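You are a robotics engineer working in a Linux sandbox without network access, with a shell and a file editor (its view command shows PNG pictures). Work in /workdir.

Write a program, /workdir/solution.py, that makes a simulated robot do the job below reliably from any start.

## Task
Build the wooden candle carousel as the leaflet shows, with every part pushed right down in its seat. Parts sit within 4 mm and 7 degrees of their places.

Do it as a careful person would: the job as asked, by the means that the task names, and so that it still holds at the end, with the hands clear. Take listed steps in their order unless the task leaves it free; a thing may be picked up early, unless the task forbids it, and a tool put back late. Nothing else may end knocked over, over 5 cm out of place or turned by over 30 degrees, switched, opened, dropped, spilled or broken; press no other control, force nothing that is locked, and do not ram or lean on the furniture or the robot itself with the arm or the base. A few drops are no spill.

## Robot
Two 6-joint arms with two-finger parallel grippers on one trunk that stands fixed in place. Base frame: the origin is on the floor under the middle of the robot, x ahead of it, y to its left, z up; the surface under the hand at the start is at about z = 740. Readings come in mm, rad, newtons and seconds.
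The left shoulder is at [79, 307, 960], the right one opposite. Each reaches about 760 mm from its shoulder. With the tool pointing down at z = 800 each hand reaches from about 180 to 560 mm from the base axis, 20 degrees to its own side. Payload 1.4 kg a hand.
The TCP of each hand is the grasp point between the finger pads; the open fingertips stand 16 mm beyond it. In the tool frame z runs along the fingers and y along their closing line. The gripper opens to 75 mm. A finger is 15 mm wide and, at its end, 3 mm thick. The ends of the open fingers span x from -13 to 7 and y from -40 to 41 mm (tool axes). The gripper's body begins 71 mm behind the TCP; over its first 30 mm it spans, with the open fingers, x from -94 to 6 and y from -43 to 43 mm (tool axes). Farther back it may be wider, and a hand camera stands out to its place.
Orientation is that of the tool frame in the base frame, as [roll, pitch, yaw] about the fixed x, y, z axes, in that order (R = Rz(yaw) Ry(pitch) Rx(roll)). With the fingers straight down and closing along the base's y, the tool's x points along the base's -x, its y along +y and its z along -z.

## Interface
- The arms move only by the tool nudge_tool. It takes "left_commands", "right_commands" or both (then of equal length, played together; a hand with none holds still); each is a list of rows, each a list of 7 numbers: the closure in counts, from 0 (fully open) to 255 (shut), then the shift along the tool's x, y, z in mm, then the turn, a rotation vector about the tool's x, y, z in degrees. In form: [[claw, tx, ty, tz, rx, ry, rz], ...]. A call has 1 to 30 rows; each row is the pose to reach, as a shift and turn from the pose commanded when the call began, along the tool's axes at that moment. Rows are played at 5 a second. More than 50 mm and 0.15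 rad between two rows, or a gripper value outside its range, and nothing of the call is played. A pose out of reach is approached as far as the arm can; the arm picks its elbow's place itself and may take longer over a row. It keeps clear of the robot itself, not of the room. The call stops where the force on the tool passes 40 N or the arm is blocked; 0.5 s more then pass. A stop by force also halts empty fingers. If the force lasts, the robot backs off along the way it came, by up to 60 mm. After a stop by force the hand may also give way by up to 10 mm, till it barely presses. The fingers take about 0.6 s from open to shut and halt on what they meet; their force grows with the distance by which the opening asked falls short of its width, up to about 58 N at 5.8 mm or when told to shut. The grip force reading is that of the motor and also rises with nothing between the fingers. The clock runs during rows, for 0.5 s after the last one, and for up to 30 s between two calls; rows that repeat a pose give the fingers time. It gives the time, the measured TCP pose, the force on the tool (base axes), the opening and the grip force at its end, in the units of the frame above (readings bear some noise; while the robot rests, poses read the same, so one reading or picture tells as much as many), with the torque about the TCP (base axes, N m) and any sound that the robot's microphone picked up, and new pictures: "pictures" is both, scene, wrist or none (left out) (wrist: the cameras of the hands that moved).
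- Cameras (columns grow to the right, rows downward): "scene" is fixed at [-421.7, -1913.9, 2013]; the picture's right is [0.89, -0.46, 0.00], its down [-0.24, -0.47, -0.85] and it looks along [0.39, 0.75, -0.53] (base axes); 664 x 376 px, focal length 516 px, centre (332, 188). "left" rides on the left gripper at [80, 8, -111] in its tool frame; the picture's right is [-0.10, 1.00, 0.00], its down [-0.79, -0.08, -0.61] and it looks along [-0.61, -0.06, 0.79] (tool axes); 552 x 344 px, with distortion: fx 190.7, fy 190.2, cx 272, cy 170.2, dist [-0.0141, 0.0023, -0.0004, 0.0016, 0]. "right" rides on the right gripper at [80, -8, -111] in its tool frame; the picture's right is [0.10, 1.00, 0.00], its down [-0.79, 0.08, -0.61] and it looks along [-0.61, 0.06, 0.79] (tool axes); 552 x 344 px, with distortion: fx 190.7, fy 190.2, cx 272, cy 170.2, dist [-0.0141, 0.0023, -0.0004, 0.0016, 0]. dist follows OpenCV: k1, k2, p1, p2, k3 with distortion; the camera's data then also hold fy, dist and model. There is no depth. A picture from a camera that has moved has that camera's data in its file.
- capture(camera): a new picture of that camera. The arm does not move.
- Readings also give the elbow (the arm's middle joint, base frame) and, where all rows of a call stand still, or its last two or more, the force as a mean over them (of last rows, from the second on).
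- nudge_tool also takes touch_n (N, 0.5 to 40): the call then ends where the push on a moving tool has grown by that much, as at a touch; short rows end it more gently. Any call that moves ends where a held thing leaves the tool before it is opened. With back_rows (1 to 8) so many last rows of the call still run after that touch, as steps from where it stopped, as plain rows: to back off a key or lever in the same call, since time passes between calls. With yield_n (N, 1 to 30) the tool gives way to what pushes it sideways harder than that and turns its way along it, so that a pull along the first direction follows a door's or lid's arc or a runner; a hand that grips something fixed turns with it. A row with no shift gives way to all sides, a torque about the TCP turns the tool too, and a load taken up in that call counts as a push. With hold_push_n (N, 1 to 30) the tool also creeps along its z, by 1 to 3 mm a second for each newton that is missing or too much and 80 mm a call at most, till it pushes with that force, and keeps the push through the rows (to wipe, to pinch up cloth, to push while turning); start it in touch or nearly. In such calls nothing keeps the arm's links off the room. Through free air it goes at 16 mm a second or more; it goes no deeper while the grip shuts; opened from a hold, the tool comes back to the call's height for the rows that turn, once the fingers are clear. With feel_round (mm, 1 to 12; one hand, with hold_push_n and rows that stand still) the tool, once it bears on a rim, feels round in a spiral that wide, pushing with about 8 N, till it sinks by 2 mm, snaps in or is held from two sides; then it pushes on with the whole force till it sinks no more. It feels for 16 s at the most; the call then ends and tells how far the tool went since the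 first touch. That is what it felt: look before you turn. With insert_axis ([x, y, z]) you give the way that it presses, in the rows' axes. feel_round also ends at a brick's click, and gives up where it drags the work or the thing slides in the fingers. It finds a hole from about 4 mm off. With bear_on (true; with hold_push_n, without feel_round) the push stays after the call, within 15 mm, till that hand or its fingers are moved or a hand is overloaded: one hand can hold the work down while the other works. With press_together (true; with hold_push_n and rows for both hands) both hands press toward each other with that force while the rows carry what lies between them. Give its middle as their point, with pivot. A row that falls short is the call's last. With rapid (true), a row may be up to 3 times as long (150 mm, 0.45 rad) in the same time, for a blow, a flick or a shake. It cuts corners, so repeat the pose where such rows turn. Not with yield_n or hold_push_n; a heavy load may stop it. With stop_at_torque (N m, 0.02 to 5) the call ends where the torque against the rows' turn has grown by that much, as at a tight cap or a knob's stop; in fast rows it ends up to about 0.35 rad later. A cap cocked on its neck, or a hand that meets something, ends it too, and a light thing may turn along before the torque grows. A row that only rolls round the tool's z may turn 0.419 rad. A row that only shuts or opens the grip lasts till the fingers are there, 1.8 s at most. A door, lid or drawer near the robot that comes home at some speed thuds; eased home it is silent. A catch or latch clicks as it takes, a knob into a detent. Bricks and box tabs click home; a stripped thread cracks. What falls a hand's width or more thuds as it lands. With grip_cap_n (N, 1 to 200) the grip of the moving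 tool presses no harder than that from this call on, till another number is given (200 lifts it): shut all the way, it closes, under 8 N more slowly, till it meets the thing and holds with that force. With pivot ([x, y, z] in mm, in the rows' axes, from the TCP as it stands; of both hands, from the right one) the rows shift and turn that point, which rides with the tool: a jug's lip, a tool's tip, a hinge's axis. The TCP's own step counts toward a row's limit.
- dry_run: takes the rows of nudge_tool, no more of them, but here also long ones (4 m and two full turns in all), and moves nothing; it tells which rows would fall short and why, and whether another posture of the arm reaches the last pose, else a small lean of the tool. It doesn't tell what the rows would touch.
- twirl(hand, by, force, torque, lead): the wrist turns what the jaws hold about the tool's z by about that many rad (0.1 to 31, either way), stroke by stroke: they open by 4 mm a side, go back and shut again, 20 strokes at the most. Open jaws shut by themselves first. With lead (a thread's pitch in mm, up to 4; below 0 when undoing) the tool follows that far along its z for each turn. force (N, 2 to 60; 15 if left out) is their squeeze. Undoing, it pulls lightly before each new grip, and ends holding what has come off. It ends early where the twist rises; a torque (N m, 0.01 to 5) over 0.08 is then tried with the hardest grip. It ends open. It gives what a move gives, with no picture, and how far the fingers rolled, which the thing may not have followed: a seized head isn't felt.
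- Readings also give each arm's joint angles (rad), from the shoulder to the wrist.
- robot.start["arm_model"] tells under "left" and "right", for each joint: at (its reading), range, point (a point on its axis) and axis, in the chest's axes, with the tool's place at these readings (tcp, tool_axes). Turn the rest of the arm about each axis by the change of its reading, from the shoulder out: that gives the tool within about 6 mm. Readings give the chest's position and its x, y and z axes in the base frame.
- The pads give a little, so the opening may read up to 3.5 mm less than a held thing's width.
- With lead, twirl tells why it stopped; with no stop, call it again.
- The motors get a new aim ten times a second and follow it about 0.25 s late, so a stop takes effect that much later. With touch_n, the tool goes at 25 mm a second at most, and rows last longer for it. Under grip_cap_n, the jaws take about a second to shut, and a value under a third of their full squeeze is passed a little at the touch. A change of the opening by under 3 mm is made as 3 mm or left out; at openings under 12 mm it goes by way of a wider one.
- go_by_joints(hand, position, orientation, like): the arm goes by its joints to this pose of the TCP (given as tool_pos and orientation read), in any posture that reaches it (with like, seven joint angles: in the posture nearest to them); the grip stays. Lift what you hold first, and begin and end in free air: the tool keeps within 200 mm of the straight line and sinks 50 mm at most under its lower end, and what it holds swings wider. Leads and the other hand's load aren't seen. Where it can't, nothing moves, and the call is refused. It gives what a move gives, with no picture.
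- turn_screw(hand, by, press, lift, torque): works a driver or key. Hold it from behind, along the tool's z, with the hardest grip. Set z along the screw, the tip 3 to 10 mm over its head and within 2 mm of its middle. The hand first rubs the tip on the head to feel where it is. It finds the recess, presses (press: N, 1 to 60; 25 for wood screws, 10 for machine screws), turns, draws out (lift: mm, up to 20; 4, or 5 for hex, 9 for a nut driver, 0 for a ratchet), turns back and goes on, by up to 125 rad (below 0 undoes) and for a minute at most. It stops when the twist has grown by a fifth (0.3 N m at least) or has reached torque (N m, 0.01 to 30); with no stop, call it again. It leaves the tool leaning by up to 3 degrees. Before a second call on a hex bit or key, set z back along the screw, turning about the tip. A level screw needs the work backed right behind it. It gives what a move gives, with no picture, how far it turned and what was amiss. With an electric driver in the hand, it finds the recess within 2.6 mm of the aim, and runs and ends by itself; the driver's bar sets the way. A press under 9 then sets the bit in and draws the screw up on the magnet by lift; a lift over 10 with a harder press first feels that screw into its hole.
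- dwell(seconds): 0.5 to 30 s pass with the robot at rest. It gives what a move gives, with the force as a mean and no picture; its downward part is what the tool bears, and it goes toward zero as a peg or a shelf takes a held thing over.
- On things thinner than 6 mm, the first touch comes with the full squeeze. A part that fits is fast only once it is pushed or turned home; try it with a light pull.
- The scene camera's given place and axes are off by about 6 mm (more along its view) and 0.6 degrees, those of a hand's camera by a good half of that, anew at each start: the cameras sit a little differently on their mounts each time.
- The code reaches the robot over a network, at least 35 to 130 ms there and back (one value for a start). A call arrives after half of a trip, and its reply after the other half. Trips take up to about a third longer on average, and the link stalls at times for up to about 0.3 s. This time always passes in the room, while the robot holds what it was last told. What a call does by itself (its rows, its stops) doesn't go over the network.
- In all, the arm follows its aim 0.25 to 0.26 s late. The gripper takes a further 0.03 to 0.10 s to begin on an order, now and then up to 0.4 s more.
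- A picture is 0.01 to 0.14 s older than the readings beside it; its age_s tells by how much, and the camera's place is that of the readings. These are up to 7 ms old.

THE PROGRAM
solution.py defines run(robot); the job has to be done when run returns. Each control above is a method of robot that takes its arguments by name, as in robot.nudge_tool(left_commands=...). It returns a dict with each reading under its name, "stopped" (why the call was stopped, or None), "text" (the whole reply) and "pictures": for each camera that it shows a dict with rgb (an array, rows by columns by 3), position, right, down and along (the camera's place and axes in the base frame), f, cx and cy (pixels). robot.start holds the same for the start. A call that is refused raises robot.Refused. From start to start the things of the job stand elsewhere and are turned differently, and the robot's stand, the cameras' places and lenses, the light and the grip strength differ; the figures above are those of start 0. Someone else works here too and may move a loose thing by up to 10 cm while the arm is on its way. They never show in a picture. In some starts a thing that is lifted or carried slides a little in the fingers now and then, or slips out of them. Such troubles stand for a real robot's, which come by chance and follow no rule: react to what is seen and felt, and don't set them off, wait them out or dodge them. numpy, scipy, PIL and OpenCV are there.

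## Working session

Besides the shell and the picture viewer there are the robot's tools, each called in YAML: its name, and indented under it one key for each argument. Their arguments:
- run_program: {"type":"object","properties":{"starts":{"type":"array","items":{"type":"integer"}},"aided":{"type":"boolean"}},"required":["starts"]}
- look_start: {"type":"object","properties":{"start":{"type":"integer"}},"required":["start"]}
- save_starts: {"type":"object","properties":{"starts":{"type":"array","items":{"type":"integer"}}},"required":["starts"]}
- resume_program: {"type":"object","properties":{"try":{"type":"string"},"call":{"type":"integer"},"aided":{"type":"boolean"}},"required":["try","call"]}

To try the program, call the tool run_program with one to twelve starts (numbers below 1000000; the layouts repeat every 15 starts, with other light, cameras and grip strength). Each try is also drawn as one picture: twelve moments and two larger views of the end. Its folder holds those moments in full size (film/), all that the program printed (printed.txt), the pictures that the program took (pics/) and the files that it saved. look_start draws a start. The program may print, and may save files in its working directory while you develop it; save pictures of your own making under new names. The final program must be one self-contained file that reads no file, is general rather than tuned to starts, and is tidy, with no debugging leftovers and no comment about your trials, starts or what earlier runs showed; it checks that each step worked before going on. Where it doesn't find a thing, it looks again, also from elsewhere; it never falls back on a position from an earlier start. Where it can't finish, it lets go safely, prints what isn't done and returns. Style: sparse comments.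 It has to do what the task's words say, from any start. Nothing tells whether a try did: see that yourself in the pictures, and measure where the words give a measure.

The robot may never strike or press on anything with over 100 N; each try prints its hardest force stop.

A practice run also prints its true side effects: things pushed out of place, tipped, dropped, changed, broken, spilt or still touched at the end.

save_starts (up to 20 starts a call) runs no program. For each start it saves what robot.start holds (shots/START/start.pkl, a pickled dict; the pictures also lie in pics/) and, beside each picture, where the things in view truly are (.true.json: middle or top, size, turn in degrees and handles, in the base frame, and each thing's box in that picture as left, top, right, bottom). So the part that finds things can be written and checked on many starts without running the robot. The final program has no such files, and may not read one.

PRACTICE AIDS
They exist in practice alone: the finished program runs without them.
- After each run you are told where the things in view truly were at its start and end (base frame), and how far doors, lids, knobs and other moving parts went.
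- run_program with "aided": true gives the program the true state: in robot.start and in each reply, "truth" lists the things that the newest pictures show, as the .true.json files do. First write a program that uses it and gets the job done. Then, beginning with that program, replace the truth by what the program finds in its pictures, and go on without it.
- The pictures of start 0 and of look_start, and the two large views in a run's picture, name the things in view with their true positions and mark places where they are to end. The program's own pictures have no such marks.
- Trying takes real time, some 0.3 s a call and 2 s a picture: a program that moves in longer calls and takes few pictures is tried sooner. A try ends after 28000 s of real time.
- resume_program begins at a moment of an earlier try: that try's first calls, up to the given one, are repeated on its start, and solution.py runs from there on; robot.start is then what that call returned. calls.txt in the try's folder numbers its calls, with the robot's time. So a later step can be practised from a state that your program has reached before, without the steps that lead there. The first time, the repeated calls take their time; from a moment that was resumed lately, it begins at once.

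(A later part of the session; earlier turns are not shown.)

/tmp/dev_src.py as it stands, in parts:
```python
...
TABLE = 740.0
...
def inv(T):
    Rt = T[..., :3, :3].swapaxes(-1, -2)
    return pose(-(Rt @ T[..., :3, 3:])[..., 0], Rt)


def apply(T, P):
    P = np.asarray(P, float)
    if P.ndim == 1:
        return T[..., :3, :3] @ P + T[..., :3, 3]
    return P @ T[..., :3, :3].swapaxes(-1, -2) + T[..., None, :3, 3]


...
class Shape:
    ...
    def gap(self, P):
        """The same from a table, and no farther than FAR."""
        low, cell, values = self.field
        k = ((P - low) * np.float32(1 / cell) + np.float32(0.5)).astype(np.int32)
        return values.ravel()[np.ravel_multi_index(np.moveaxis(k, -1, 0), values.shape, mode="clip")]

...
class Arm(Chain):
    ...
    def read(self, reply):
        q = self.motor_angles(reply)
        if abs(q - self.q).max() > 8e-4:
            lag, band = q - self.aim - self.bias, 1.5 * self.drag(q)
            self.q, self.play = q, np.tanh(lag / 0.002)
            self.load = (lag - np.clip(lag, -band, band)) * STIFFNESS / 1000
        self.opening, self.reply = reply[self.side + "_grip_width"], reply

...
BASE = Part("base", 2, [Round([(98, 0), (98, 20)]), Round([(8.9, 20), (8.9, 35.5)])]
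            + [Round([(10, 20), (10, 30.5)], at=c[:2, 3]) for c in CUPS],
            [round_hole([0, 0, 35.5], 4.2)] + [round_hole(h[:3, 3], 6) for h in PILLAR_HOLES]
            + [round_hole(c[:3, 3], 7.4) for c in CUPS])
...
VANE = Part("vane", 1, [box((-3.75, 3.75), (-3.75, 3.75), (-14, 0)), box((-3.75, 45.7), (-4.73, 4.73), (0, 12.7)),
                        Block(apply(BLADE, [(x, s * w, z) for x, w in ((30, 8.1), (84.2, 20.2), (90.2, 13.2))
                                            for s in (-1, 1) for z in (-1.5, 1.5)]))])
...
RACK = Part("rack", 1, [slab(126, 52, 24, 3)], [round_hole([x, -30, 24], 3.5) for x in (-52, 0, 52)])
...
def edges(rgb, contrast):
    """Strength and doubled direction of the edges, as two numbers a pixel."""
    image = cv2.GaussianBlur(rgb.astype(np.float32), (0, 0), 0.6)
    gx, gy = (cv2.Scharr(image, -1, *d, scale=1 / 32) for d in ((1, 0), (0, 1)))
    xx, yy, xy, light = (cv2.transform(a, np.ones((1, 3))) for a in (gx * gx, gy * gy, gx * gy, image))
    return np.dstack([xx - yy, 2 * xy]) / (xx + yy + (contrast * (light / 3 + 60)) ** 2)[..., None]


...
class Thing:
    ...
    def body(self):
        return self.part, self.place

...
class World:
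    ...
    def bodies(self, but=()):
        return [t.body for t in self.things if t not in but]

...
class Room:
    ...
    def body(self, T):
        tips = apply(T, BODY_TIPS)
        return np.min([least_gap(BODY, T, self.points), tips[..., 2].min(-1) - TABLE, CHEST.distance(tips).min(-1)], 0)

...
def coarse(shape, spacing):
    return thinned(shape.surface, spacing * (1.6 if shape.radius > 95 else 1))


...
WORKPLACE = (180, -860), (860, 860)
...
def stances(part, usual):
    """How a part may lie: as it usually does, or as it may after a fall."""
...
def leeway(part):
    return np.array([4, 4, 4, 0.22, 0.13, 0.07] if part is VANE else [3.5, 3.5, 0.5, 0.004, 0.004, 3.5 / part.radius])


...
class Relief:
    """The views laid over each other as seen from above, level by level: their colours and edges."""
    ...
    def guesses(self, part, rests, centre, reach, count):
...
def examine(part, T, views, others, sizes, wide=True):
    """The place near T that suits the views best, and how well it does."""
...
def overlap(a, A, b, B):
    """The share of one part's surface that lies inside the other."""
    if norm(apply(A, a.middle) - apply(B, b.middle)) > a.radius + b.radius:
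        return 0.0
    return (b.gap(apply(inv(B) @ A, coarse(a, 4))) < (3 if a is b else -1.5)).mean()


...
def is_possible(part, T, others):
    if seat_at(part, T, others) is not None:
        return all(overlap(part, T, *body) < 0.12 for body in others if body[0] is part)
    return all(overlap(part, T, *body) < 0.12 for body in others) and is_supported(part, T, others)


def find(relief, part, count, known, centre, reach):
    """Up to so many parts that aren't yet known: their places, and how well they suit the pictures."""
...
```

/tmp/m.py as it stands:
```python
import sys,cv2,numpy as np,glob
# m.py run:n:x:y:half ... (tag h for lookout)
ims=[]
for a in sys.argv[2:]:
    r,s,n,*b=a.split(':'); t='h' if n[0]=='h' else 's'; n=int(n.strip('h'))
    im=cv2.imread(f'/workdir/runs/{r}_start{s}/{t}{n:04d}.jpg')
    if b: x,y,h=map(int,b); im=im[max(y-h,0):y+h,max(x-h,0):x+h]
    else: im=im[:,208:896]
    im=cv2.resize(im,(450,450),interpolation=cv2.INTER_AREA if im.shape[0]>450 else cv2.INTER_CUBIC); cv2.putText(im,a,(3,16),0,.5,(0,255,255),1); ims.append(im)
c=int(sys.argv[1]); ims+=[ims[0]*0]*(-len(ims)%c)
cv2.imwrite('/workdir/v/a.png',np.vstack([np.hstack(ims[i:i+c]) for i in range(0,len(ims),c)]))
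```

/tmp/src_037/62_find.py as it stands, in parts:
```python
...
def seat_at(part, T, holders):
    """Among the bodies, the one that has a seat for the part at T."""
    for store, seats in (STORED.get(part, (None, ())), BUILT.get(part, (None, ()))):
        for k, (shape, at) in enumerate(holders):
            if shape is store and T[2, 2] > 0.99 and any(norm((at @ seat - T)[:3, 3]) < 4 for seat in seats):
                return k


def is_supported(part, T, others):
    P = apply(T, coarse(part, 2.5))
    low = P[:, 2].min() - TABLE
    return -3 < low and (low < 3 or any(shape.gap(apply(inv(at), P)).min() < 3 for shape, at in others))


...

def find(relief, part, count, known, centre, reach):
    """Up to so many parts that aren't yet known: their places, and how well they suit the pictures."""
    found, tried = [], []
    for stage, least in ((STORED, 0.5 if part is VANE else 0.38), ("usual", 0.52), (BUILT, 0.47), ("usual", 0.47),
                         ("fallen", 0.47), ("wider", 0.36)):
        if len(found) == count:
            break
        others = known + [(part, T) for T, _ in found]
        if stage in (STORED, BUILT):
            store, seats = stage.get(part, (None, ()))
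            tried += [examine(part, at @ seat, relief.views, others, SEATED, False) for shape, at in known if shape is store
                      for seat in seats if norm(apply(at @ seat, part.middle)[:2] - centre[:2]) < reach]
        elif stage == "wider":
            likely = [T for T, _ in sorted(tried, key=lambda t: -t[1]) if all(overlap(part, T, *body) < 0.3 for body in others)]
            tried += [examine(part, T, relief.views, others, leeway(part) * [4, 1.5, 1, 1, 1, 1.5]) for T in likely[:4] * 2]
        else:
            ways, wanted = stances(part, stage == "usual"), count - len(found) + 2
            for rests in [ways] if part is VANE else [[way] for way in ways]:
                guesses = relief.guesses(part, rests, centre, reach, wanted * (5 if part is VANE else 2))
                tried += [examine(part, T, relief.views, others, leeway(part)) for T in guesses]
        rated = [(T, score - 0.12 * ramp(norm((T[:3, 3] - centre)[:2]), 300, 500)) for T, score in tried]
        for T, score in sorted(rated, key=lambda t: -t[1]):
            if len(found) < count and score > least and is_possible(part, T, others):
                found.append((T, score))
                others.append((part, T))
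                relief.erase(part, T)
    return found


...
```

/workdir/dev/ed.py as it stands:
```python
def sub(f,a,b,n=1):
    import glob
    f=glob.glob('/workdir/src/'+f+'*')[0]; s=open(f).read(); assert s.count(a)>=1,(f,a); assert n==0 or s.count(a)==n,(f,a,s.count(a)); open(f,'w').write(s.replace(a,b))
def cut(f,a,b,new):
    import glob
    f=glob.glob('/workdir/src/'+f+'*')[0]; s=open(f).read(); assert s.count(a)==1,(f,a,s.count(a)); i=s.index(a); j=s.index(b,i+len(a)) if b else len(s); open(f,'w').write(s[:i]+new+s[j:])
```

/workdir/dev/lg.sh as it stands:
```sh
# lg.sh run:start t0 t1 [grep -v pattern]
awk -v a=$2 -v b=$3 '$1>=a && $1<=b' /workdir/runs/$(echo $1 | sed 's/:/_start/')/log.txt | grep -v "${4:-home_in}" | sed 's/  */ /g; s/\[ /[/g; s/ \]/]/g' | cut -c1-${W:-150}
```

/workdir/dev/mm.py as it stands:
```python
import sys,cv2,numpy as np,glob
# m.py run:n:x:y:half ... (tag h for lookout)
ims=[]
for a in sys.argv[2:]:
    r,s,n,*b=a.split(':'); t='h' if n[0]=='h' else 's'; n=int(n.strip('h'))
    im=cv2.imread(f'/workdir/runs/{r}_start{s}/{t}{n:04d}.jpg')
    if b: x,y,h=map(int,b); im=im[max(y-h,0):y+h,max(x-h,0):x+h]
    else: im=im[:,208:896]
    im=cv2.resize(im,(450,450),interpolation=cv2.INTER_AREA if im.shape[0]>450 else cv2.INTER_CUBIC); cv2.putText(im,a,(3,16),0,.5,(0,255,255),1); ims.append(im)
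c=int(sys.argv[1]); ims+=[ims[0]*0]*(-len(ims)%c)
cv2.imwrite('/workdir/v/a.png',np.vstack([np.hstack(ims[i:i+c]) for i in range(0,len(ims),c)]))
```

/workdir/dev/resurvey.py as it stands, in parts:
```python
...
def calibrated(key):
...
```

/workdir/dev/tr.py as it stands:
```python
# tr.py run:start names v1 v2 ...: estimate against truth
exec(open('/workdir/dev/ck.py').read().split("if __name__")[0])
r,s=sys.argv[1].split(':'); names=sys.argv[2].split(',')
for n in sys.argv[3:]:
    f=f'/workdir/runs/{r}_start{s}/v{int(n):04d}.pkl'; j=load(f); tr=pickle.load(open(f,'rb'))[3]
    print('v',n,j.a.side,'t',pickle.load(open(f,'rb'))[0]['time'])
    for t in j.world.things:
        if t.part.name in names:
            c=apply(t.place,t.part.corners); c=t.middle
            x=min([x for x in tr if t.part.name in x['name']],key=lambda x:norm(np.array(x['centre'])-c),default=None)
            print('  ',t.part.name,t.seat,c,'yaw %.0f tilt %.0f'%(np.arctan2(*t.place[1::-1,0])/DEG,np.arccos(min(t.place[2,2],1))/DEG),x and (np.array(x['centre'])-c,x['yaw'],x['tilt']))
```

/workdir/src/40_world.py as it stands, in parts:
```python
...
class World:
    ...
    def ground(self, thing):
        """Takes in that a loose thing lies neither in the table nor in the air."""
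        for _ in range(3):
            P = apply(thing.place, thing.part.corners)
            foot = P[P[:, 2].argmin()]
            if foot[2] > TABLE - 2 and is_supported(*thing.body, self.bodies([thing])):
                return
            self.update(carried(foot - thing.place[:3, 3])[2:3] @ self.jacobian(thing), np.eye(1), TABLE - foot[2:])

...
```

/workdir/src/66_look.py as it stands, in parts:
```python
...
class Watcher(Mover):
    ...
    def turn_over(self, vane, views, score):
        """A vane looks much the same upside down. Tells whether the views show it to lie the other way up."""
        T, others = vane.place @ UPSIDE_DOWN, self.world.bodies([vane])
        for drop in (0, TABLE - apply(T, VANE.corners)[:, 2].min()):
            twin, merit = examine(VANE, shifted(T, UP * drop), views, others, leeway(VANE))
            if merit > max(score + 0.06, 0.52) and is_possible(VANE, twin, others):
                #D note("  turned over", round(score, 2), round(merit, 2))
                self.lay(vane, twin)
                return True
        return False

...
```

View /workdir/v/a.png

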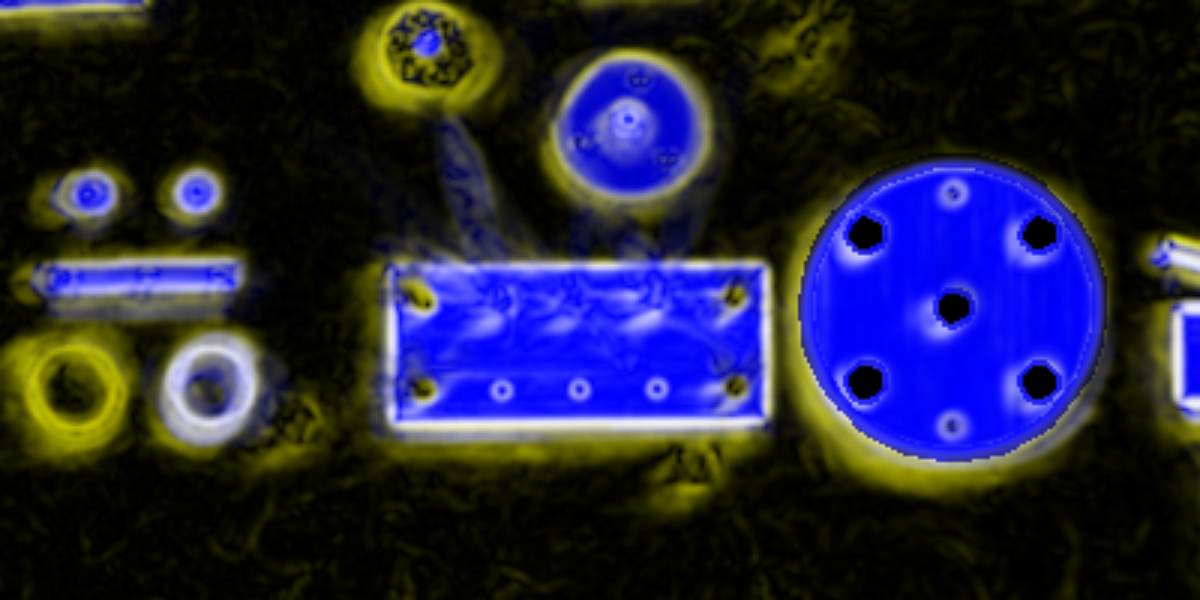

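```bash
cd /workdir && export OMP_NUM_THREADS=1 OPENBLAS_NUM_THREADS=1 && cat > /tmp/a2.py <<'E'
exec(open('/workdir/dev/resurvey.py').read())
A,V,T,P=calibrated('037:4')
rel=Relief(V,*WORKPLACE); c=np.array([480,0,TABLE])
(Tb,s),=find(rel,BASE,1,[],c,460); known=[(BASE,Tb)]
print(Tb[:3,3])
for rep in range(2):
    G=rel.guesses(RACK,stances(RACK,True),Tb[:3,3],460,3)
    for g in G:
        p,s=examine(RACK,g,V,known,leeway(RACK)); print(p[:3,3].round(1),round(s,2),apply(p,RACK.corners)[:,2].min()-TABLE,is_possible(RACK,p,known),overlap(RACK,p,*known[0]),p[2,:3]*100)
    print()
E
python3 /tmp/a2.py; grep -n "def align" -A45 src/35_fit.py
```

```text
[ 453.7 -176.6  739.1]
[430.   74.  737.7] 0.7 -3.1083976210603623 False 0.0 [  0.3   0.8 100. ]
[430.1  74.1 738. ] 0.58 -3.338785505781857 False 0.0 [ -0.7  -0.8 100. ]
[428.7 124.8 739.8] 0.49 -0.5093159866713677 True 0.0 [  0.2  -0.1 100. ]

[430.   74.  737.7] 0.7 -3.1224283939643556 False 0.0 [  0.4   0.8 100. ]
[430.1  74.1 738. ] 0.58 -3.355444786822204 False 0.0 [ -0.7  -0.8 100. ]
[428.6 124.8 739.8] 0.49 -0.5416558896050674 True 0.0 [  0.3  -0.1 100. ]

54:def align(shapes, expected, guesses, views, others, spread, rounds=2):
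55-    """Fits the shapes' places and the cameras to the edges, from the guesses on.
56-
57-    spread is the covariance of the shapes' twists (6 each) and the cameras' (9 each). Gives the
58-    places, the normal equations of these unknowns and, for each shape and view, how many edge
59-    points were looked for and how many found.
60-    """
61-    n, places = len(spread), list(guesses)
62-    change = np.zeros(n)
63-    for turn_ in range(rounds):
64-        terms = []
65-        for (i, shape), (j, view) in itertools.product(enumerate(shapes), enumerate(views)):
66-            around = others + [body for k, body in enumerate(zip(shapes, places)) if k != i]
67-            o = Outline(view, shape, places[i], around)
68-            if len(o.P) < 6:
69-                continue
70-            o.measure()
71-            g, by_camera = view.slopes(o.P, o.normal)
72-            J = np.c_[g, np.cross(o.P - places[i][:3, 3], g), by_camera, o.normal, o.kind != 2]
73-            change[6 * i:6 * i + 6] = offset(places[i], expected[i])
74-            columns = np.r_[6 * i + np.arange(6), 6 * len(shapes) + 9 * j + np.arange(9)]
75-            terms.append((i, j, o, J, columns, J[:, :6] @ change[6 * i:6 * i + 6], np.zeros(3)))
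76-        for scale in (3, 2.2, 1.6, 1.2, 1, 0.9)[3 * bool(turn_):]:
77-            H, g, seen = np.zeros((n, n)), np.zeros(n), np.zeros((len(shapes), len(views), 2))
78-            for i, j, o, J, columns, made, blur in terms:
79-                place, weight = o.nearest(J @ np.r_[change[columns], blur] - made, scale)
80-                seen[i, j] = (o.kind < 2).sum(), weight[o.kind < 2].sum()
81-                weight = weight / 0.5 ** 2
82-                Hk, gk = J.T @ (J * weight[:, None]), J.T @ (weight * (place + made))
83-                loose = np.linalg.inv(Hk[15:, 15:] + np.diag(PICTURE_SPREAD ** -2))
84-                blur[:] = loose @ (gk[15:] - Hk[15:, :15] @ change[columns])
85-                H[np.ix_(columns, columns)] += Hk[:15, :15] - Hk[:15, 15:] @ loose @ Hk[15:, :15]
86-                g[columns] += gk[:15] - Hk[:15, 15:] @ loose @ gk[15:]
87-            change = spread @ np.linalg.solve(np.eye(n) + H @ spread, g)
88-        places = [moved(T, change[6 * i:6 * i + 6]) for i, T in enumerate(expected)]
89-    return places, H, g, seen
90-
91-
92-def likeness(outlines, T, trials, blur):
93-    """How well the pictures suit each of the trial places, for outlines that were drawn at T."""
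94-    total, count = np.zeros(len(trials)), 1e-3
95-    for o in outlines:
96-        uv = o.view.project(apply(trials @ inv(T), o.P))
97-        nx, ny = o.normal.T
98-        edge = sample(o.view.edge_map(blur), uv)
99-        edge = np.maximum(edge[..., 0] * (nx * nx - ny * ny) + edge[..., 1] * 2 * nx * ny, 0)
```

```bash
cd /workdir && export OMP_NUM_THREADS=1 OPENBLAS_NUM_THREADS=1 && cat dev/ed.py && python3 - <<'E'
exec(open('/workdir/dev/ed.py').read())
cut('62','def is_supported(','def find(','''def misfit(part, T, others):
    """By how much more than is usual the part lies in the table or in the air."""
    P = apply(T, coarse(part, 2.5))
    low = P[:, 2].min() - TABLE
    if low > 3:
        low = max(min([low] + [shape.gap(apply(inv(at), P)).min() for shape, at in others]), 0)
    return max(abs(low) - 3, 0)


def oddness(part, T, others):
    """How much speaks against the part lying here among the others, in shares of its edges."""
    seated = seat_at(part, T, others) is not None
    if any(overlap(part, T, *body) > 0.12 for body in others if body[0] is part or not seated):
        return 1.0
    return 0.0 if seated else misfit(part, T, others) * 3 / part.radius


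''')
sub('62','''            if len(found) < count and score > least and is_possible(part, T, others):''','''            if len(found) < count and score > least and score - oddness(part, T, others) > least:''')
sub('66','''if merit > max(score + 0.06, 0.52) and is_possible(VANE, twin, others):''','''if merit - oddness(VANE, twin, others) > max(score + 0.06, 0.52):''')
sub('40','''is_supported(*thing.body, self.bodies([thing])):''','''not misfit(*thing.body, self.bodies([thing])):''')
E
grep -n "is_supported\|is_possible" src/*.py dev/kinsim.py dev/fake*.py; grep -n "def find(" -A32 src/62_find.py | tail -12
```

```text
def sub(f,a,b,n=1):
    import glob
    f=glob.glob('/workdir/src/'+f+'*')[0]; s=open(f).read(); assert s.count(a)>=1,(f,a); assert n==0 or s.count(a)==n,(f,a,s.count(a)); open(f,'w').write(s.replace(a,b))
def cut(f,a,b,new):
    import glob
    f=glob.glob('/workdir/src/'+f+'*')[0]; s=open(f).read(); assert s.count(a)==1,(f,a,s.count(a)); i=s.index(a); j=s.index(b,i+len(a)) if b else len(s); open(f,'w').write(s[:i]+new+s[j:])
199-        for T, score in sorted(rated, key=lambda t: -t[1]):
200-            if len(found) < count and score > least and score - oddness(part, T, others) > least:
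201-                found.append((T, score))
202-                others.append((part, T))
203-                relief.erase(part, T)
204-    return found
205-
206-
207-def find_kit(views, known, wanted):
208-    """Looks all over the table for the parts that are wanted besides the known ones."""
209-    relief, found = Relief(views, *WORKPLACE), []
210-    for body in known:
```

```bash
cd /workdir && export OMP_NUM_THREADS=1 OPENBLAS_NUM_THREADS=1 && W=170 sh dev/lg.sh 037:7 1105 1360 'home_in\|homed\|at grasp\|lookout\|resync\|## ck' | head -120
```

```text
1105.4 width 16.8 of 18.0
1107.0 see#135 v236 hub* 0.49
1107.0 in hand [-1. -0.2 -0.3 0. -0.3 0.7] 16.8
1107.0 seat hub [328.4 -171.9 912.3] 0.0
1111.5 see#136 v237 hub* 0.25 spin 0.49 cros 0.72 pill 0.62
1116.8 see#137 v238,239 base 0.68 hub* 0.41 spin 0.71 cros 0.70
1123.3 see#138 v240,241 base 0.69 hub* 0.40 spin 0.66 cros 0.73
1123.3 seen [0.1 1.6 1.6] [0.7 -0.2 0.4] Fz 0.0 w 16.8
1128.2 sunk [-0.2 0.8 -2.9] [0.8 0.3 0.] Fz 2.2 w 16.8
1129.5 sunk [-0.7 0.5 -7.5] [1.3 0.6 -0.] Fz 2.2 w 16.8
1130.5 see#139 v242,243 base 0.71 hub* 0.45 spin 0.61 cros 0.72
1130.5 entered? [-0.5 -0.1 -7.4] [1.2 0.6 0.2] Fz 0.1 w 16.8
1133.1 pressed [2.1 -2.1 1.1] [-0.6 -0.1 -0.3] Fz 3.6 w 16.8
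1134.1 see#140 v244,245 base 0.73 hub* 0.45 spin 0.57 cros 0.66
1134.1 eased [1.6 -1.2 1.3] [-0. 0.1 0.1] Fz 0.2 w 16.8
1138.4 see#141 v246,247 base 0.75 spin 0.48 cros 0.66 hub 0.46
1138.4 released [-0.9 -1. 1.3] [-0.3 -0.6 -0.2] Fz -1.5 w 34.4
1138.4 direct right c1.1 w9 at [22. 0. 16.] tilt 50->31 from [372. -549. 755.] to [306. -173. 928.]
1138.4 grasp vane right c1.1 w9 at [22. 0. 16.] tilt 50->31 from [372. -549. 755.] to [306. -173. 928.]
1150.4 see#142 v248 boar 0.55 vane 0.65
1153.3 see#143 v249 boar 0.44 vane 0.58
1160.4 width 9.2 of 9.5
1162.0 see#144 v250 vane* 0.63
1162.0 in hand [-2.4 0.2 -0.2 -0.9 0.7 -0.2] 9.2
1162.0 seat vane [305.8 -172.9 928.] 0.1
1167.8 see#145 v251 base 0.58 vane* 0.63 cros 0.68 pill 0.54 pill 0.53 turn 0.57 tree 0.67 tree 0.80
1176.7 see#146 v252,253 base 0.62 vane* 0.69 hub 0.36
1182.5 see#147 v254,255 base 0.62 vane* 0.68 hub 0.36
1182.5 seen [0.5 0.4 5.1] [0.1 -0.1 -0.] Fz 0.0 w 9.2
1184.6 sunk [-0.6 0.6 -3.5] [-1.2 1.5 0.] Fz 1.2 w 9.2
1186.0 sunk [-0.7 -0.6 -8.1] [-1.7 2.3 -0.1] Fz 0.8 w 9.2
1187.0 see#148 v256,257 base 0.66 vane* 0.70 hub 0.39
1187.0 entered? [0.1 -0.5 -7.5] [-1.6 2.5 -0.1] Fz 0.2 w 9.2
1189.3 pressed [-0.4 -0.9 -1.] [-0.2 -0. 0.2] Fz 6.4 w 9.2
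1190.3 see#149 v258,259 base 0.62 vane* 0.74 hub 0.35
1190.3 eased [0.5 0.1 0.3] [-0.3 1.4 0.6] Fz 0.2 w 9.2
1194.8 see#150 v260,261 base 0.63 hub 0.40 vane 0.59
1194.8 released [0.1 -0.6 0.1] [-1.8 -1.8 -0.7] Fz -3.5 w 27.2
1194.8 direct right c1.2 w9 at [12. 0. 16.] tilt 33->33 from [596. -496. 754.] to [347. -170. 929.]
1194.8 grasp vane right c1.2 w9 at [12. 0. 16.] tilt 33->33 from [596. -496. 754.] to [347. -170. 929.]
1207.0 see#151 v262 boar 0.89 vane 0.75 vane 0.62 vane 0.64
1209.0 see#152 v263 boar 0.81 vane 0.60 vane 0.69 vane 0.66
1216.0 width 9.2 of 9.5
1217.6 see#153 v264 vane* 0.70
1217.6 in hand [-0.5 0.1 0.4 1.5 -0.4 0.7] 9.2
1217.6 seat vane [347.3 -169.7 928.9] 0.0
1222.4 see#154 v265 vane* 0.59 cros 0.59 hub 0.65
1231.4 see#155 v266,267 vane* 0.66 hub 0.50 vane 0.71
1240.1 see#156 v268,269 vane* 0.63 hub 0.46 vane 0.76
1240.1 seen [0.8 0.1 5.3] [0.2 0. 0.2] Fz 0.1 w 9.2
1242.1 sunk [0.4 0.6 -3.3] [-0.6 1.4 0.3] Fz 1.6 w 9.2
1243.5 sunk [0. 0.2 -6.8] [-0.9 2. 0.4] Fz 2.0 w 9.2
1244.4 see#157 v270,271 vane* 0.66 hub 0.49 vane 0.71
1244.4 entered? [0.1 -0.4 -6.9] [-0.5 2.4 0.6] Fz -0.0 w 9.2
1246.8 pressed [0.9 -1.2 -1.] [-0.1 -0.4 -0.1] Fz 4.6 w 9.2
1247.8 see#158 v272,273 base 0.52 vane* 0.62 hub 0.46 vane 0.68
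1247.8 eased [-0.6 -0.2 0.4] [0. -2.6 -0.1] Fz 0.0 w 9.2
1252.2 see#159 v274,275 base 0.50 hub 0.48 vane 0.32 vane 0.70
1252.2 released [0.6 0.4 -4.3] [-1.9 0.5 -1.5] Fz -3.6 w 27.2
1252.2 TROUBLE Trouble("it doesn't sit right")
1256.3 direct right c0.8 w9 at [13. 0. 13.] tilt 30->31 from [348. -170. 924.] to [347. -170. 929.]
1256.3 grasp vane right c0.8 w9 at [13. 0. 13.] tilt 30->31 from [348. -170. 924.] to [347. -170. 929.]
1264.4 see#160 v276 cros 0.72 pill 0.48 hub 0.62 vane 0.57 vane 0.53 tree 0.59
1266.4 see#161 v277 base 0.61 cros 0.60 pill 0.61 pill 0.50 hub 0.58 vane 0.72 vane 0.36 tree 0.55 tree 0.43
1278.6 width 9.2 of 9.5
1280.2 see#162 v278 vane* 0.40
1280.2 in hand [-4.4 -3.2 0.6 5.9 -0.8 4.6] 9.2
1280.2 seat vane [347.4 -170.3 928.7] 0.3
1282.1 see#163 v279 vane* 0.35 cros 0.59 hub 0.04
1282.1 look for hub [326.5 -171.2 933.2]
1284.6 see#164 v280 hub 0.04
1287.4 see#165 v281 base 0.67 hub 0.06
1309.9 see#166 v282 base 0.59 hub 0.03
1309.9 forgotten
1309.9 TROUBLE Trouble('a thing had to be looked for')
1322.3 see#167 v283 vane* 0.35
1322.3 set down vane [286.1 -516.5 754.5] 0.3
1334.3 see#168 v284 boar 0.61 vane* 0.41
1342.6 see#169 v285 boar 0.47 vane 0.37
1342.6 look for vane [333.5 -511.9 753.4]
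1342.6 found 0 0.46 [405.1 -600.8 757.4]
1352.1 see#170 v286 vane 0.60
1352.1 TROUBLE Trouble('a thing had to be looked for')
```

```bash
cd /workdir && cat src/75_seat.py
```

```text
# ---------------------------------------------------------------- seating

TRIES = 1.2 * np.array([(0, 0), (0, 0), (-1, 0), (1, 0), (0, 1), (0, -1), (-2, 0), (2, 0)])


def towards(A, B, count):
    return list(moved(A, np.linspace(0, 1, count + 1)[1:, None] * offset(B, A)))


class Unfit(Trouble):
    """The thing can't be seated as it lies in the hand."""


class Fitting:
    """Brings the thing in one hand into a seat, while the other hand's camera watches from the side."""

    def __init__(self, job, thing, step, seat):
        self.job, self.world, self.thing, self.arm, self.step, self.seat = job, job.world, thing, thing.holder, step, seat
        self.holder, = job.mounted(step.holder)
        self.tip = TIPS.get(thing.part, ORIGIN)

    def goal(self, above=0.0):
        return shifted(self.holder.place @ self.seat, UP * above)

    def tool(self, place):
        return place @ inv(self.thing.local)

    def post_lookout(self, place):
        poses = self.tool(np.array([place, self.goal(), self.goal(self.step.lift)]))
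        sights = apply(self.goal(4), (self.step.mouths[:, None] + 7 * ring(1, 1)).reshape(-1, 3))
        screens = [t.body for t in self.world.things if t.seat is not None]
        self.job.post_lookout(self.arm, np.r_[poses, poses[1:2] @ BACK], sights, screens)
        self.watch()

    def look(self):
        views = [arm.view() for arm in (self.arm.other, self.arm) if arm is self.arm or not is_parked(arm)]
        guides = [t for part in self.step.guides for t in self.job.mounted(part) if t is not self.thing]
        return self.job.see(views, [self.thing, *guides])

    def watch(self):
        if self.job.has_lost(self.arm):
            raise Trouble("the thing has left the hand")
        scores = self.look()
        if scores.get(self.thing, 1) < 0.15 or scores.get(self.holder, 1) < self.holder.least:
            raise Trouble("the thing or its holder isn't where it should be")

    def ease_and_watch(self):
        self.arm.relax()
        self.world.loosen(self.thing, 0.4 * IN_HAND, sway(self.thing)[1])
        for pillar in self.job.mounted(PILLAR) * (self.thing.part is CROSSBAR):
            self.world.loosen(pillar, 0.3 * sway(pillar)[0])
        self.watch()

    def press(self, places, forces):
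        """Leads the thing through these places, pushing with these forces."""
        places, forces = np.array([*places, places[-1]]), np.array([*forces, forces[-1]])
        Q, slack = self.arm.solve(self.tool(places), 2)
        if slack.min() < 0:
            raise Trouble("out of reach")
        self.arm.follow(Q, (apply(places, self.tip), forces))

    def tried_off(self, k):
        side = unit(self.arm.place[:3, 1] * [1, 1, 0])
        return TRIES[k] @ [np.cross(side, UP), side]

    def line_up(self, point, mouth):
        """Holds a point of the thing just over a mouth, which is a pose that each look corrects."""
        arm, thing = self.arm, self.thing
        for look in range(4):
            T, before = shifted(mouth(), UP * 5) @ pose(-point), apply(thing.place, point)
            if not look or norm(offset(T, thing.place) * [0.005, 0.005, 0.003, 1, 1, 1]) > 0.045:
                arm.move(arm.line(self.tool(T), 8))
            arm.home_in(apply(thing.local, point), mouth()[:3, 3], 4, 0.4)
            #D self.where("   homed", mouth() @ pose(-point), point)
            if look == 3 or look and norm((apply(thing.place, point) - before) * [1, 1, 0.3]) < 2:
                return
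            self.watch()
            #D self.where("   seen", mouth() @ pose(-point), point)

    def has_entered(self, point, mouth):
        """Looks whether a point of the thing has sunk into a mouth. If not, lifts it again."""
        self.ease_and_watch()
        #D self.where("   entered?", mouth() @ pose(-point), point)
        sunk_by = mouth()[:3, 3] - apply(self.thing.place, point)
        if sunk_by[2] > 3 and norm(sunk_by[:2]) < 8:
            return True
        self.arm.move(self.arm.line(shifted(self.arm.place, UP * max(6 + sunk_by[2], 3)), 4))
        return False

    def slip_in(self):
        """Leans a peg so that its edge dips into the hole, slides it to the wall and stands it up."""
        arm, thing, (angle, lead, push) = self.arm, self.thing, PEGS[self.thing.part]

        def leaning(way, shift, by):
            return moved(self.goal(self.step.depth), np.r_[shift, np.cross(UP, way) * by])

        side = unit(self.tool(self.goal())[:3, 1] * [1, 1, 0])
        T = self.tool(np.array([leaning(s * side, UP * z - s * side * lead, angle) for s in (1, -1) for z in (5, -2)]))
        Q, slack = arm.solve(T)
        room = Room(self.world, arm)
        merit = np.min([room.fingers(T, arm.opening) + 4, room.body(T), room.links(Q), 100 * slack], 0).reshape(2, 2).min(1)
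        way = side * (1, -1)[merit.argmax()]
        angle *= 0.6 if merit.max() < 3 else 1
        self.post_lookout(leaning(way, UP * 5, angle))
        for k in range(len(TRIES)):
            self.line_up(ORIGIN, lambda: leaning(way, self.tried_off(k) - way * lead, angle))
            level = self.goal(self.step.depth)[2, 3]
            if arm.feel_down(thing.local[:3, 3], level - np.array([1, 3, 5])):
                off = self.tried_off(k) + UP * np.clip(thing.place[2, 3] - level, -3, 1)
                touching, dipped, upright, inside = (leaning(way, off + shift, by) for shift, by in (
                    (-way * lead, angle), (0.5 * way - 0.5 * UP, angle), (-2.5 * UP, 0), (-6.5 * UP, 0)))
                #D self.where("   touch", leaning(way, -way * lead, angle))
                self.press(towards(touching, dipped, 4), [0.18 * j * way - UP * push for j in range(1, 5)])
                #D self.where("   slid", leaning(way, ORIGIN, angle))
                self.press(towards(dipped, upright, 6) + towards(upright, inside, 2),
                           [0.12 * max(5 - j, 0) * way - UP * push for j in range(8)])
            if self.has_entered(ORIGIN, lambda: self.goal(self.step.depth)):
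                return
        raise Trouble("the hole wasn't found")

    def peck(self, point, mouth):
        """Lowers a point of the thing into a mouth; where it doesn't sink, tries round about."""
        arm, thing = self.arm, self.thing
        for k in range(len(TRIES)):
            self.line_up(point, lambda: shifted(mouth(), self.tried_off(k)))
            level = mouth()[2, 3]
            for depth in (3, 7):
                arm.lower(apply(thing.local, point), level - depth, 3)
                #D self.where("   sunk", mouth() @ pose(-point), point)
            if -4.5 < apply(thing.place, point)[2] - level < -1.8:
                self.press([shifted(thing.place, -UP * 2.5)], [-UP * 2.5])
                #D self.where("   pushed", mouth() @ pose(-point), point)
            if self.has_entered(point, mouth):
                return
        raise Trouble("the hole wasn't found")

    def span_pillars(self):
        """Brings the crossbar, which is on the spindle, over the peg near the hand and then over the far one."""
        end = np.sign(inv(self.thing.local)[0, 3])
        pillars = sorted(self.job.mounted(PILLAR), key=lambda t: norm(t.middle - apply(self.thing.place, 78 * end * EX)))

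        def on_peg(k):
            tip = apply(pillars[k].place, UP * 151)
            along = unit((tip - pillars[1 - k].place[:3, 3]) * [1, 1, 0]) * end * (-1) ** k
            return pose(tip, np.array([along, np.cross(UP, along), UP]).T) @ turn(EY, end * 11 / 156)

        self.peck(78 * end * EX, lambda: on_peg(0))
        self.peck(-78 * end * EX, lambda: on_peg(1))

    def enter(self):
        part = self.thing.part
        if part in PEGS:
            self.slip_in()
        else:
            self.post_lookout(self.goal(self.step.depth + 5))
            if part is VANE:
                self.peck(self.tip, self.goal)
            else:
                spindle, = self.job.mounted(SPINDLE)
                self.peck(ORIGIN, lambda: pose(apply(spindle.place, UP * 189), self.goal()[:3, :3]))
        if part is CROSSBAR:
            self.span_pillars()
        if part in PEGS or part is VANE:
            self.world.loosen(self.holder, [0, 0, 0, 0, 0, 0.1 * (self.holder.part in WHEELS)])
            self.world.pin(self.thing, self.holder, self.seat, [0.7, 0.7, 999, 99, 99, 99])

    def push_home(self):
        """Brings a thing that has entered its seat right down."""
        arm, thing, step = self.arm, self.thing, self.step
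        if thing.place[2, 3] > self.goal(30)[2, 3]:
            arm.move(arm.line(self.tool(self.goal(6)), 8))
        for k in range(3):
            down = self.goal(-1.5)
            count = int(abs(thing.place[2, 3] - down[2, 3]) / 4) + 1
            rock = [moved(down, np.r_[0, 0, 0, 0.025 * k * d]) for d in (EX, EY, -EX, -EY)] * bool(k)
            self.press(towards(thing.place, down, count) + rock + [down] * 2,
                       [-UP * (1.5 + k)] * count + [-UP * step.push * (1 + 0.4 * k)] * (2 + len(rock)))
            #D self.where("   pressed", self.goal())
            self.ease_and_watch()
            #D self.where("   eased", self.goal())
            proud = thing.place[2, 3] - self.goal()[2, 3]
            if proud < 1.7 + 0.4 * k:
                return
        if proud > step.depth - 3:
            raise Trouble("it didn't go in")

    def release(self):
        """Lets go and sees whether the thing sits right."""
        job, world, thing = self.job, self.world, self.thing
        world.hand_over(thing, self.holder)
        world.loosen(thing, [0.7, 0.7, 1, 0.02, 0.02, 0.03 * bool(thing.part.turns)])
        thing.seat = min(job.free_seats(self.step), key=lambda k: norm((self.step.seats[k] - self.seat)[:3, 3]))
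        thing.releases += 1
        job.let_go(self.arm, opening_for(thing.width))
        if self.look().get(thing, 1) < 0.3 and job.look_for(thing, []) and thing.seat is None:
            raise Trouble("it has left its seat")
        #D self.where("  released", self.goal())
        if not sits_in(thing, self.goal(), 2 + 0.5 * thing.releases):
            thing.seat = None
            raise Trouble("it doesn't sit right")
        play = 0.4 + 0.6 * np.array(SWAY.get(thing.part, [0] * 6)[:3])
        world.pin(thing, self.holder, self.seat, np.r_[play, 0.02, 0.02, 0.05 if thing.part is VANE else 99])


def sits_in(thing, seat, slack):
    """Whether the thing stands in this seat, and is proud of it by no more than slack."""
    L = inv(seat) @ thing.place
    twisted = L[0, 0] < 0.97 if thing.part is VANE else abs(L[0, 0]) < 0.99 and thing.part is CROSSBAR
    return norm(L[:2, 3]) < (9 if seat[2, 3] > TABLE + 100 else 6) and -4 < L[2, 3] < slack and L[2, 2] > 0.985 and not twisted


class Fitter(Handler):
    """Knows the seats, and which of them are taken."""

    def mounted(self, part):
        return [t for t in self.world.all(part) if t.seat is not None or part is BASE]

    def free_seats(self, step):
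        return [k for k in range(len(step.seats)) if all(t.seat != k for t in self.mounted(step.part))]

    def open_seats(self, step):
        """All ways in which a part could sit in a free seat, in its holder's frame, and their costs. Far seats come first."""
        holder, = self.mounted(step.holder)
        free = np.array([step.seats[k] for k in self.free_seats(step)])
        near = -(holder.place @ free)[:, 0, 3] * (step.holder is BASE)
        return (free[:, None] @ step.turns).reshape(-1, 4, 4), np.repeat((near - near.min()) / 12, len(step.turns))

    def entered_seat(self, thing, step):
        """The free seat that the thing has entered, if any."""
        holder, = self.mounted(step.holder)
        for k in self.free_seats(step):
            if sits_in(thing, holder.place @ step.seats[k], {CROSSBAR: 16.6}.get(step.part, step.depth) - 3):
                turns = step.seats[k] @ step.turns
                return turns[np.argmax((holder.place @ turns)[:, :3, 0] @ thing.place[:3, 0])]

    def seat(self, thing, step):
        """Brings the thing in a hand to the seat that suits its grip best, pushes it home and lets go."""
        arm, (holder,) = thing.holder, self.mounted(step.holder)
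        seat = self.entered_seat(thing, step)
        if seat is None:
            self.get_clear(arm)
            seats, cost = self.open_seats(step)
            cost = cost + self.goal_costs(arm, thing, holder.place @ seats, step)
            if not np.isfinite(cost).any():
                raise Unfit
            fitting = Fitting(self, thing, step, seats[cost.argmin()])
            #D note("seat", thing.part.name, fitting.goal()[:3, 3], round(cost.min(), 1))
            self.approach(arm, fitting.tool(fitting.goal(step.lift)), fitting.goal()[:3, 3])
            if self.goal_costs(arm, thing, fitting.goal()[None], step, 0.02)[0] == np.inf:
                raise Trouble("the seat doesn't suit the grip any more")
            self.travel(arm, fitting.tool(fitting.goal(step.lift)))
            fitting.enter()
        else:
            fitting = Fitting(self, thing, step, seat)
            #D note("seat", thing.part.name, fitting.goal()[:3, 3], "engaged")
            fitting.post_lookout(thing.place)
        fitting.push_home()
        fitting.release()
```

```bash
cd /workdir && export OMP_NUM_THREADS=1 OPENBLAS_NUM_THREADS=1 && python3 dev/tr.py 037:7 vane,hub 272 274 276 277 278 279 | grep -v " 7[456][0-9]\.\]" | cut -c1-200; python3 dev/mm.py 2 037:7:158 037:7:159 037:7:161 037:7:162
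```

```text
v 272 left t 1247.8
   hub 0 [ 326.3 -171.   932.7] yaw -58 tilt 3 (array([-8.3, -5. , -1.7]), 92.0, 1)
   vane 4 [ 262.3 -173.8  925.7] yaw -178 tilt 5 (array([-8.3, -4.2,  1.3]), -178.0, 4)
   vane None [ 348.7 -363.5  747.5] yaw 10 tilt 33 (array([-101.7,   22.5,   -0.5]), 8.0, 32)
   vane None [ 518.4 -378.3  746.5] yaw -140 tilt 33 (array([-14.4,  -7.7,   0.5]), -141.0, 32)
   vane None [ 515.6 -546.5  750.4] yaw -80 tilt 86 (array([-18.6,  -7.5,   0.6]), -81.0, 86)
   vane None [ 391.8 -168.9  933.5] yaw 2 tilt 4 (array([-10.8,  -6.1,   0.5]), 2.0, 4)
   vane None [ 528.5 -646.7  751.5] yaw -14 tilt 90 (array([-21.5,  -9.3,  -0.5]), -16.0, 86)
v 274 left t 1252.2
   hub 0 [ 328.2 -171.4  933. ] yaw -58 tilt 1 (array([-12.2,  -4.6,  -2. ]), 92.0, 1)
   vane 4 [ 264.  -174.2  928.1] yaw -178 tilt 4 (array([-12. ,  -2.8,  -0.1]), -178.0, 4)
   vane None [ 348.7 -363.5  747.5] yaw 10 tilt 33 (array([-101.7,   22.5,   -0.5]), 8.0, 32)
   vane None [ 518.4 -378.3  746.5] yaw -140 tilt 33 (array([-14.4,  -7.7,   0.5]), -141.0, 32)
   vane None [ 515.6 -546.5  750.4] yaw -80 tilt 86 (array([-18.6,  -7.5,   0.6]), -81.0, 86)
   vane 1 [ 391.7 -169.   934. ] yaw 2 tilt 4 (array([-10.7,  -5. ,  -5. ]), 1.0, 2)
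   vane None [ 528.5 -646.7  751.5] yaw -14 tilt 90 (array([-21.5,  -9.3,  -0.5]), -16.0, 86)
v 276 right t 1264.4
   hub 0 [ 326.4 -170.9  933.1] yaw -57 tilt 1 (array([-10.4,  -5.1,  -2.1]), 92.0, 1)
   vane 4 [ 262.2 -173.9  928.2] yaw -177 tilt 4 (array([-10.2,  -3.1,  -0.2]), -178.0, 4)
   vane None [ 348.7 -363.5  747.5] yaw 10 tilt 33 (array([-101.7,   22.5,   -0.5]), 8.0, 32)
   vane None [ 518.3 -378.3  746.5] yaw -140 tilt 33 (array([-14.3,  -7.7,   0.5]), -141.0, 32)
   vane None [ 515.6 -546.5  750.4] yaw -80 tilt 86 (array([-18.6,  -7.5,   0.6]), -81.0, 86)
   vane None [ 391.2 -168.6  926.9] yaw 1 tilt 2 (array([-10.2,  -5.4,   2.1]), 1.0, 2)
   vane None [ 528.5 -646.7  751.5] yaw -14 tilt 90 (array([-21.5,  -9.3,  -0.5]), -16.0, 86)
v 277 right t 1266.4
   hub 0 [ 326.2 -171.   933.4] yaw -57 tilt 1 (array([-10.2,  -5. ,  -2.4]), 92.0, 1)
   vane 4 [ 262.  -174.2  928.7] yaw -177 tilt 3 (array([-10. ,  -2.8,  -0.7]), -178.0, 4)
   vane None [ 348.7 -363.5  747.5] yaw 10 tilt 33 (array([-101.7,   22.5,   -0.5]), 8.0, 32)
   vane None [ 518.3 -378.3  746.5] yaw -140 tilt 33 (array([-14.3,  -7.7,   0.5]), -141.0, 32)
   vane None [ 515.6 -546.5  750.4] yaw -80 tilt 86 (array([-18.6,  -7.5,   0.6]), -81.0, 86)
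   vane None [ 392.4 -168.5  927.1] yaw 2 tilt 3 (array([-11.4,  -5.5,   1.9]), 1.0, 2)
   vane None [ 528.5 -646.7  751.5] yaw -14 tilt 90 (array([-21.5,  -9.3,  -0.5]), -16.0, 86)
v 278 right t 1280.2
   hub 0 [ 326.4 -171.2  933.2] yaw -57 tilt 1 (array([-9.4, -4.8, 27.8]), 90.0, 2)
   vane 4 [ 262.1 -174.1  928.4] yaw -178 tilt 4 (array([-10.1,  -2.9,  27.6]), -180.0, 6)
   vane None [ 348.7 -363.5  747.5] yaw 10 tilt 33 (array([-101.7,   22.5,   -0.5]), 8.0, 32)
   vane None [ 518.3 -378.3  746.5] yaw -140 tilt 33 (array([-14.3,  -7.7,   0.5]), -141.0, 32)
   vane None [ 515.6 -546.5  750.4] yaw -80 tilt 86 (array([-18.6,  -7.5,   0.6]), -81.0, 86)
   vane None [ 393.6 -171.1  959.6] yaw 1 tilt 2 (array([-12.6,  -4.9,   0.4]), 1.0, 3)
   vane None [ 528.5 -646.7  751.5] yaw -14 tilt 90 (array([-21.5,  -9.3,  -0.5]), -16.0, 86)
v 279 right t 1282.1
   hub 0 [ 326.4 -171.2  933.2] yaw -57 tilt 1 (array([-46.4, -18.8, 121.8]), 96.0, 5)
   vane 4 [ 262.1 -174.1  928.4] yaw -178 tilt 4 (array([-45.1, -22.9, 118.6]), -174.0, 9)
   vane None [ 348.7 -363.5  747.5] yaw 10 tilt 33 (array([-101.7,   22.5,   -0.5]), 8.0, 32)
   vane None [ 518.3 -378.3  746.5] yaw -140 tilt 33 (array([-14.3,  -7.7,   0.5]), -141.0, 32)
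   vane None [ 515.6 -546.5  750.4] yaw -80 tilt 86 (array([-18.6,  -7.5,   0.6]), -81.0, 86)
   vane None [ 362.3 -179.  1052.6] yaw 2 tilt 1 (array([-17.3,  -4. ,   2.4]), 6.0, 6)
   vane None [ 528.5 -646.7  751.5] yaw -14 tilt 90 (array([-21.5,  -9.3,  -0.5]), -16.0, 86)
```

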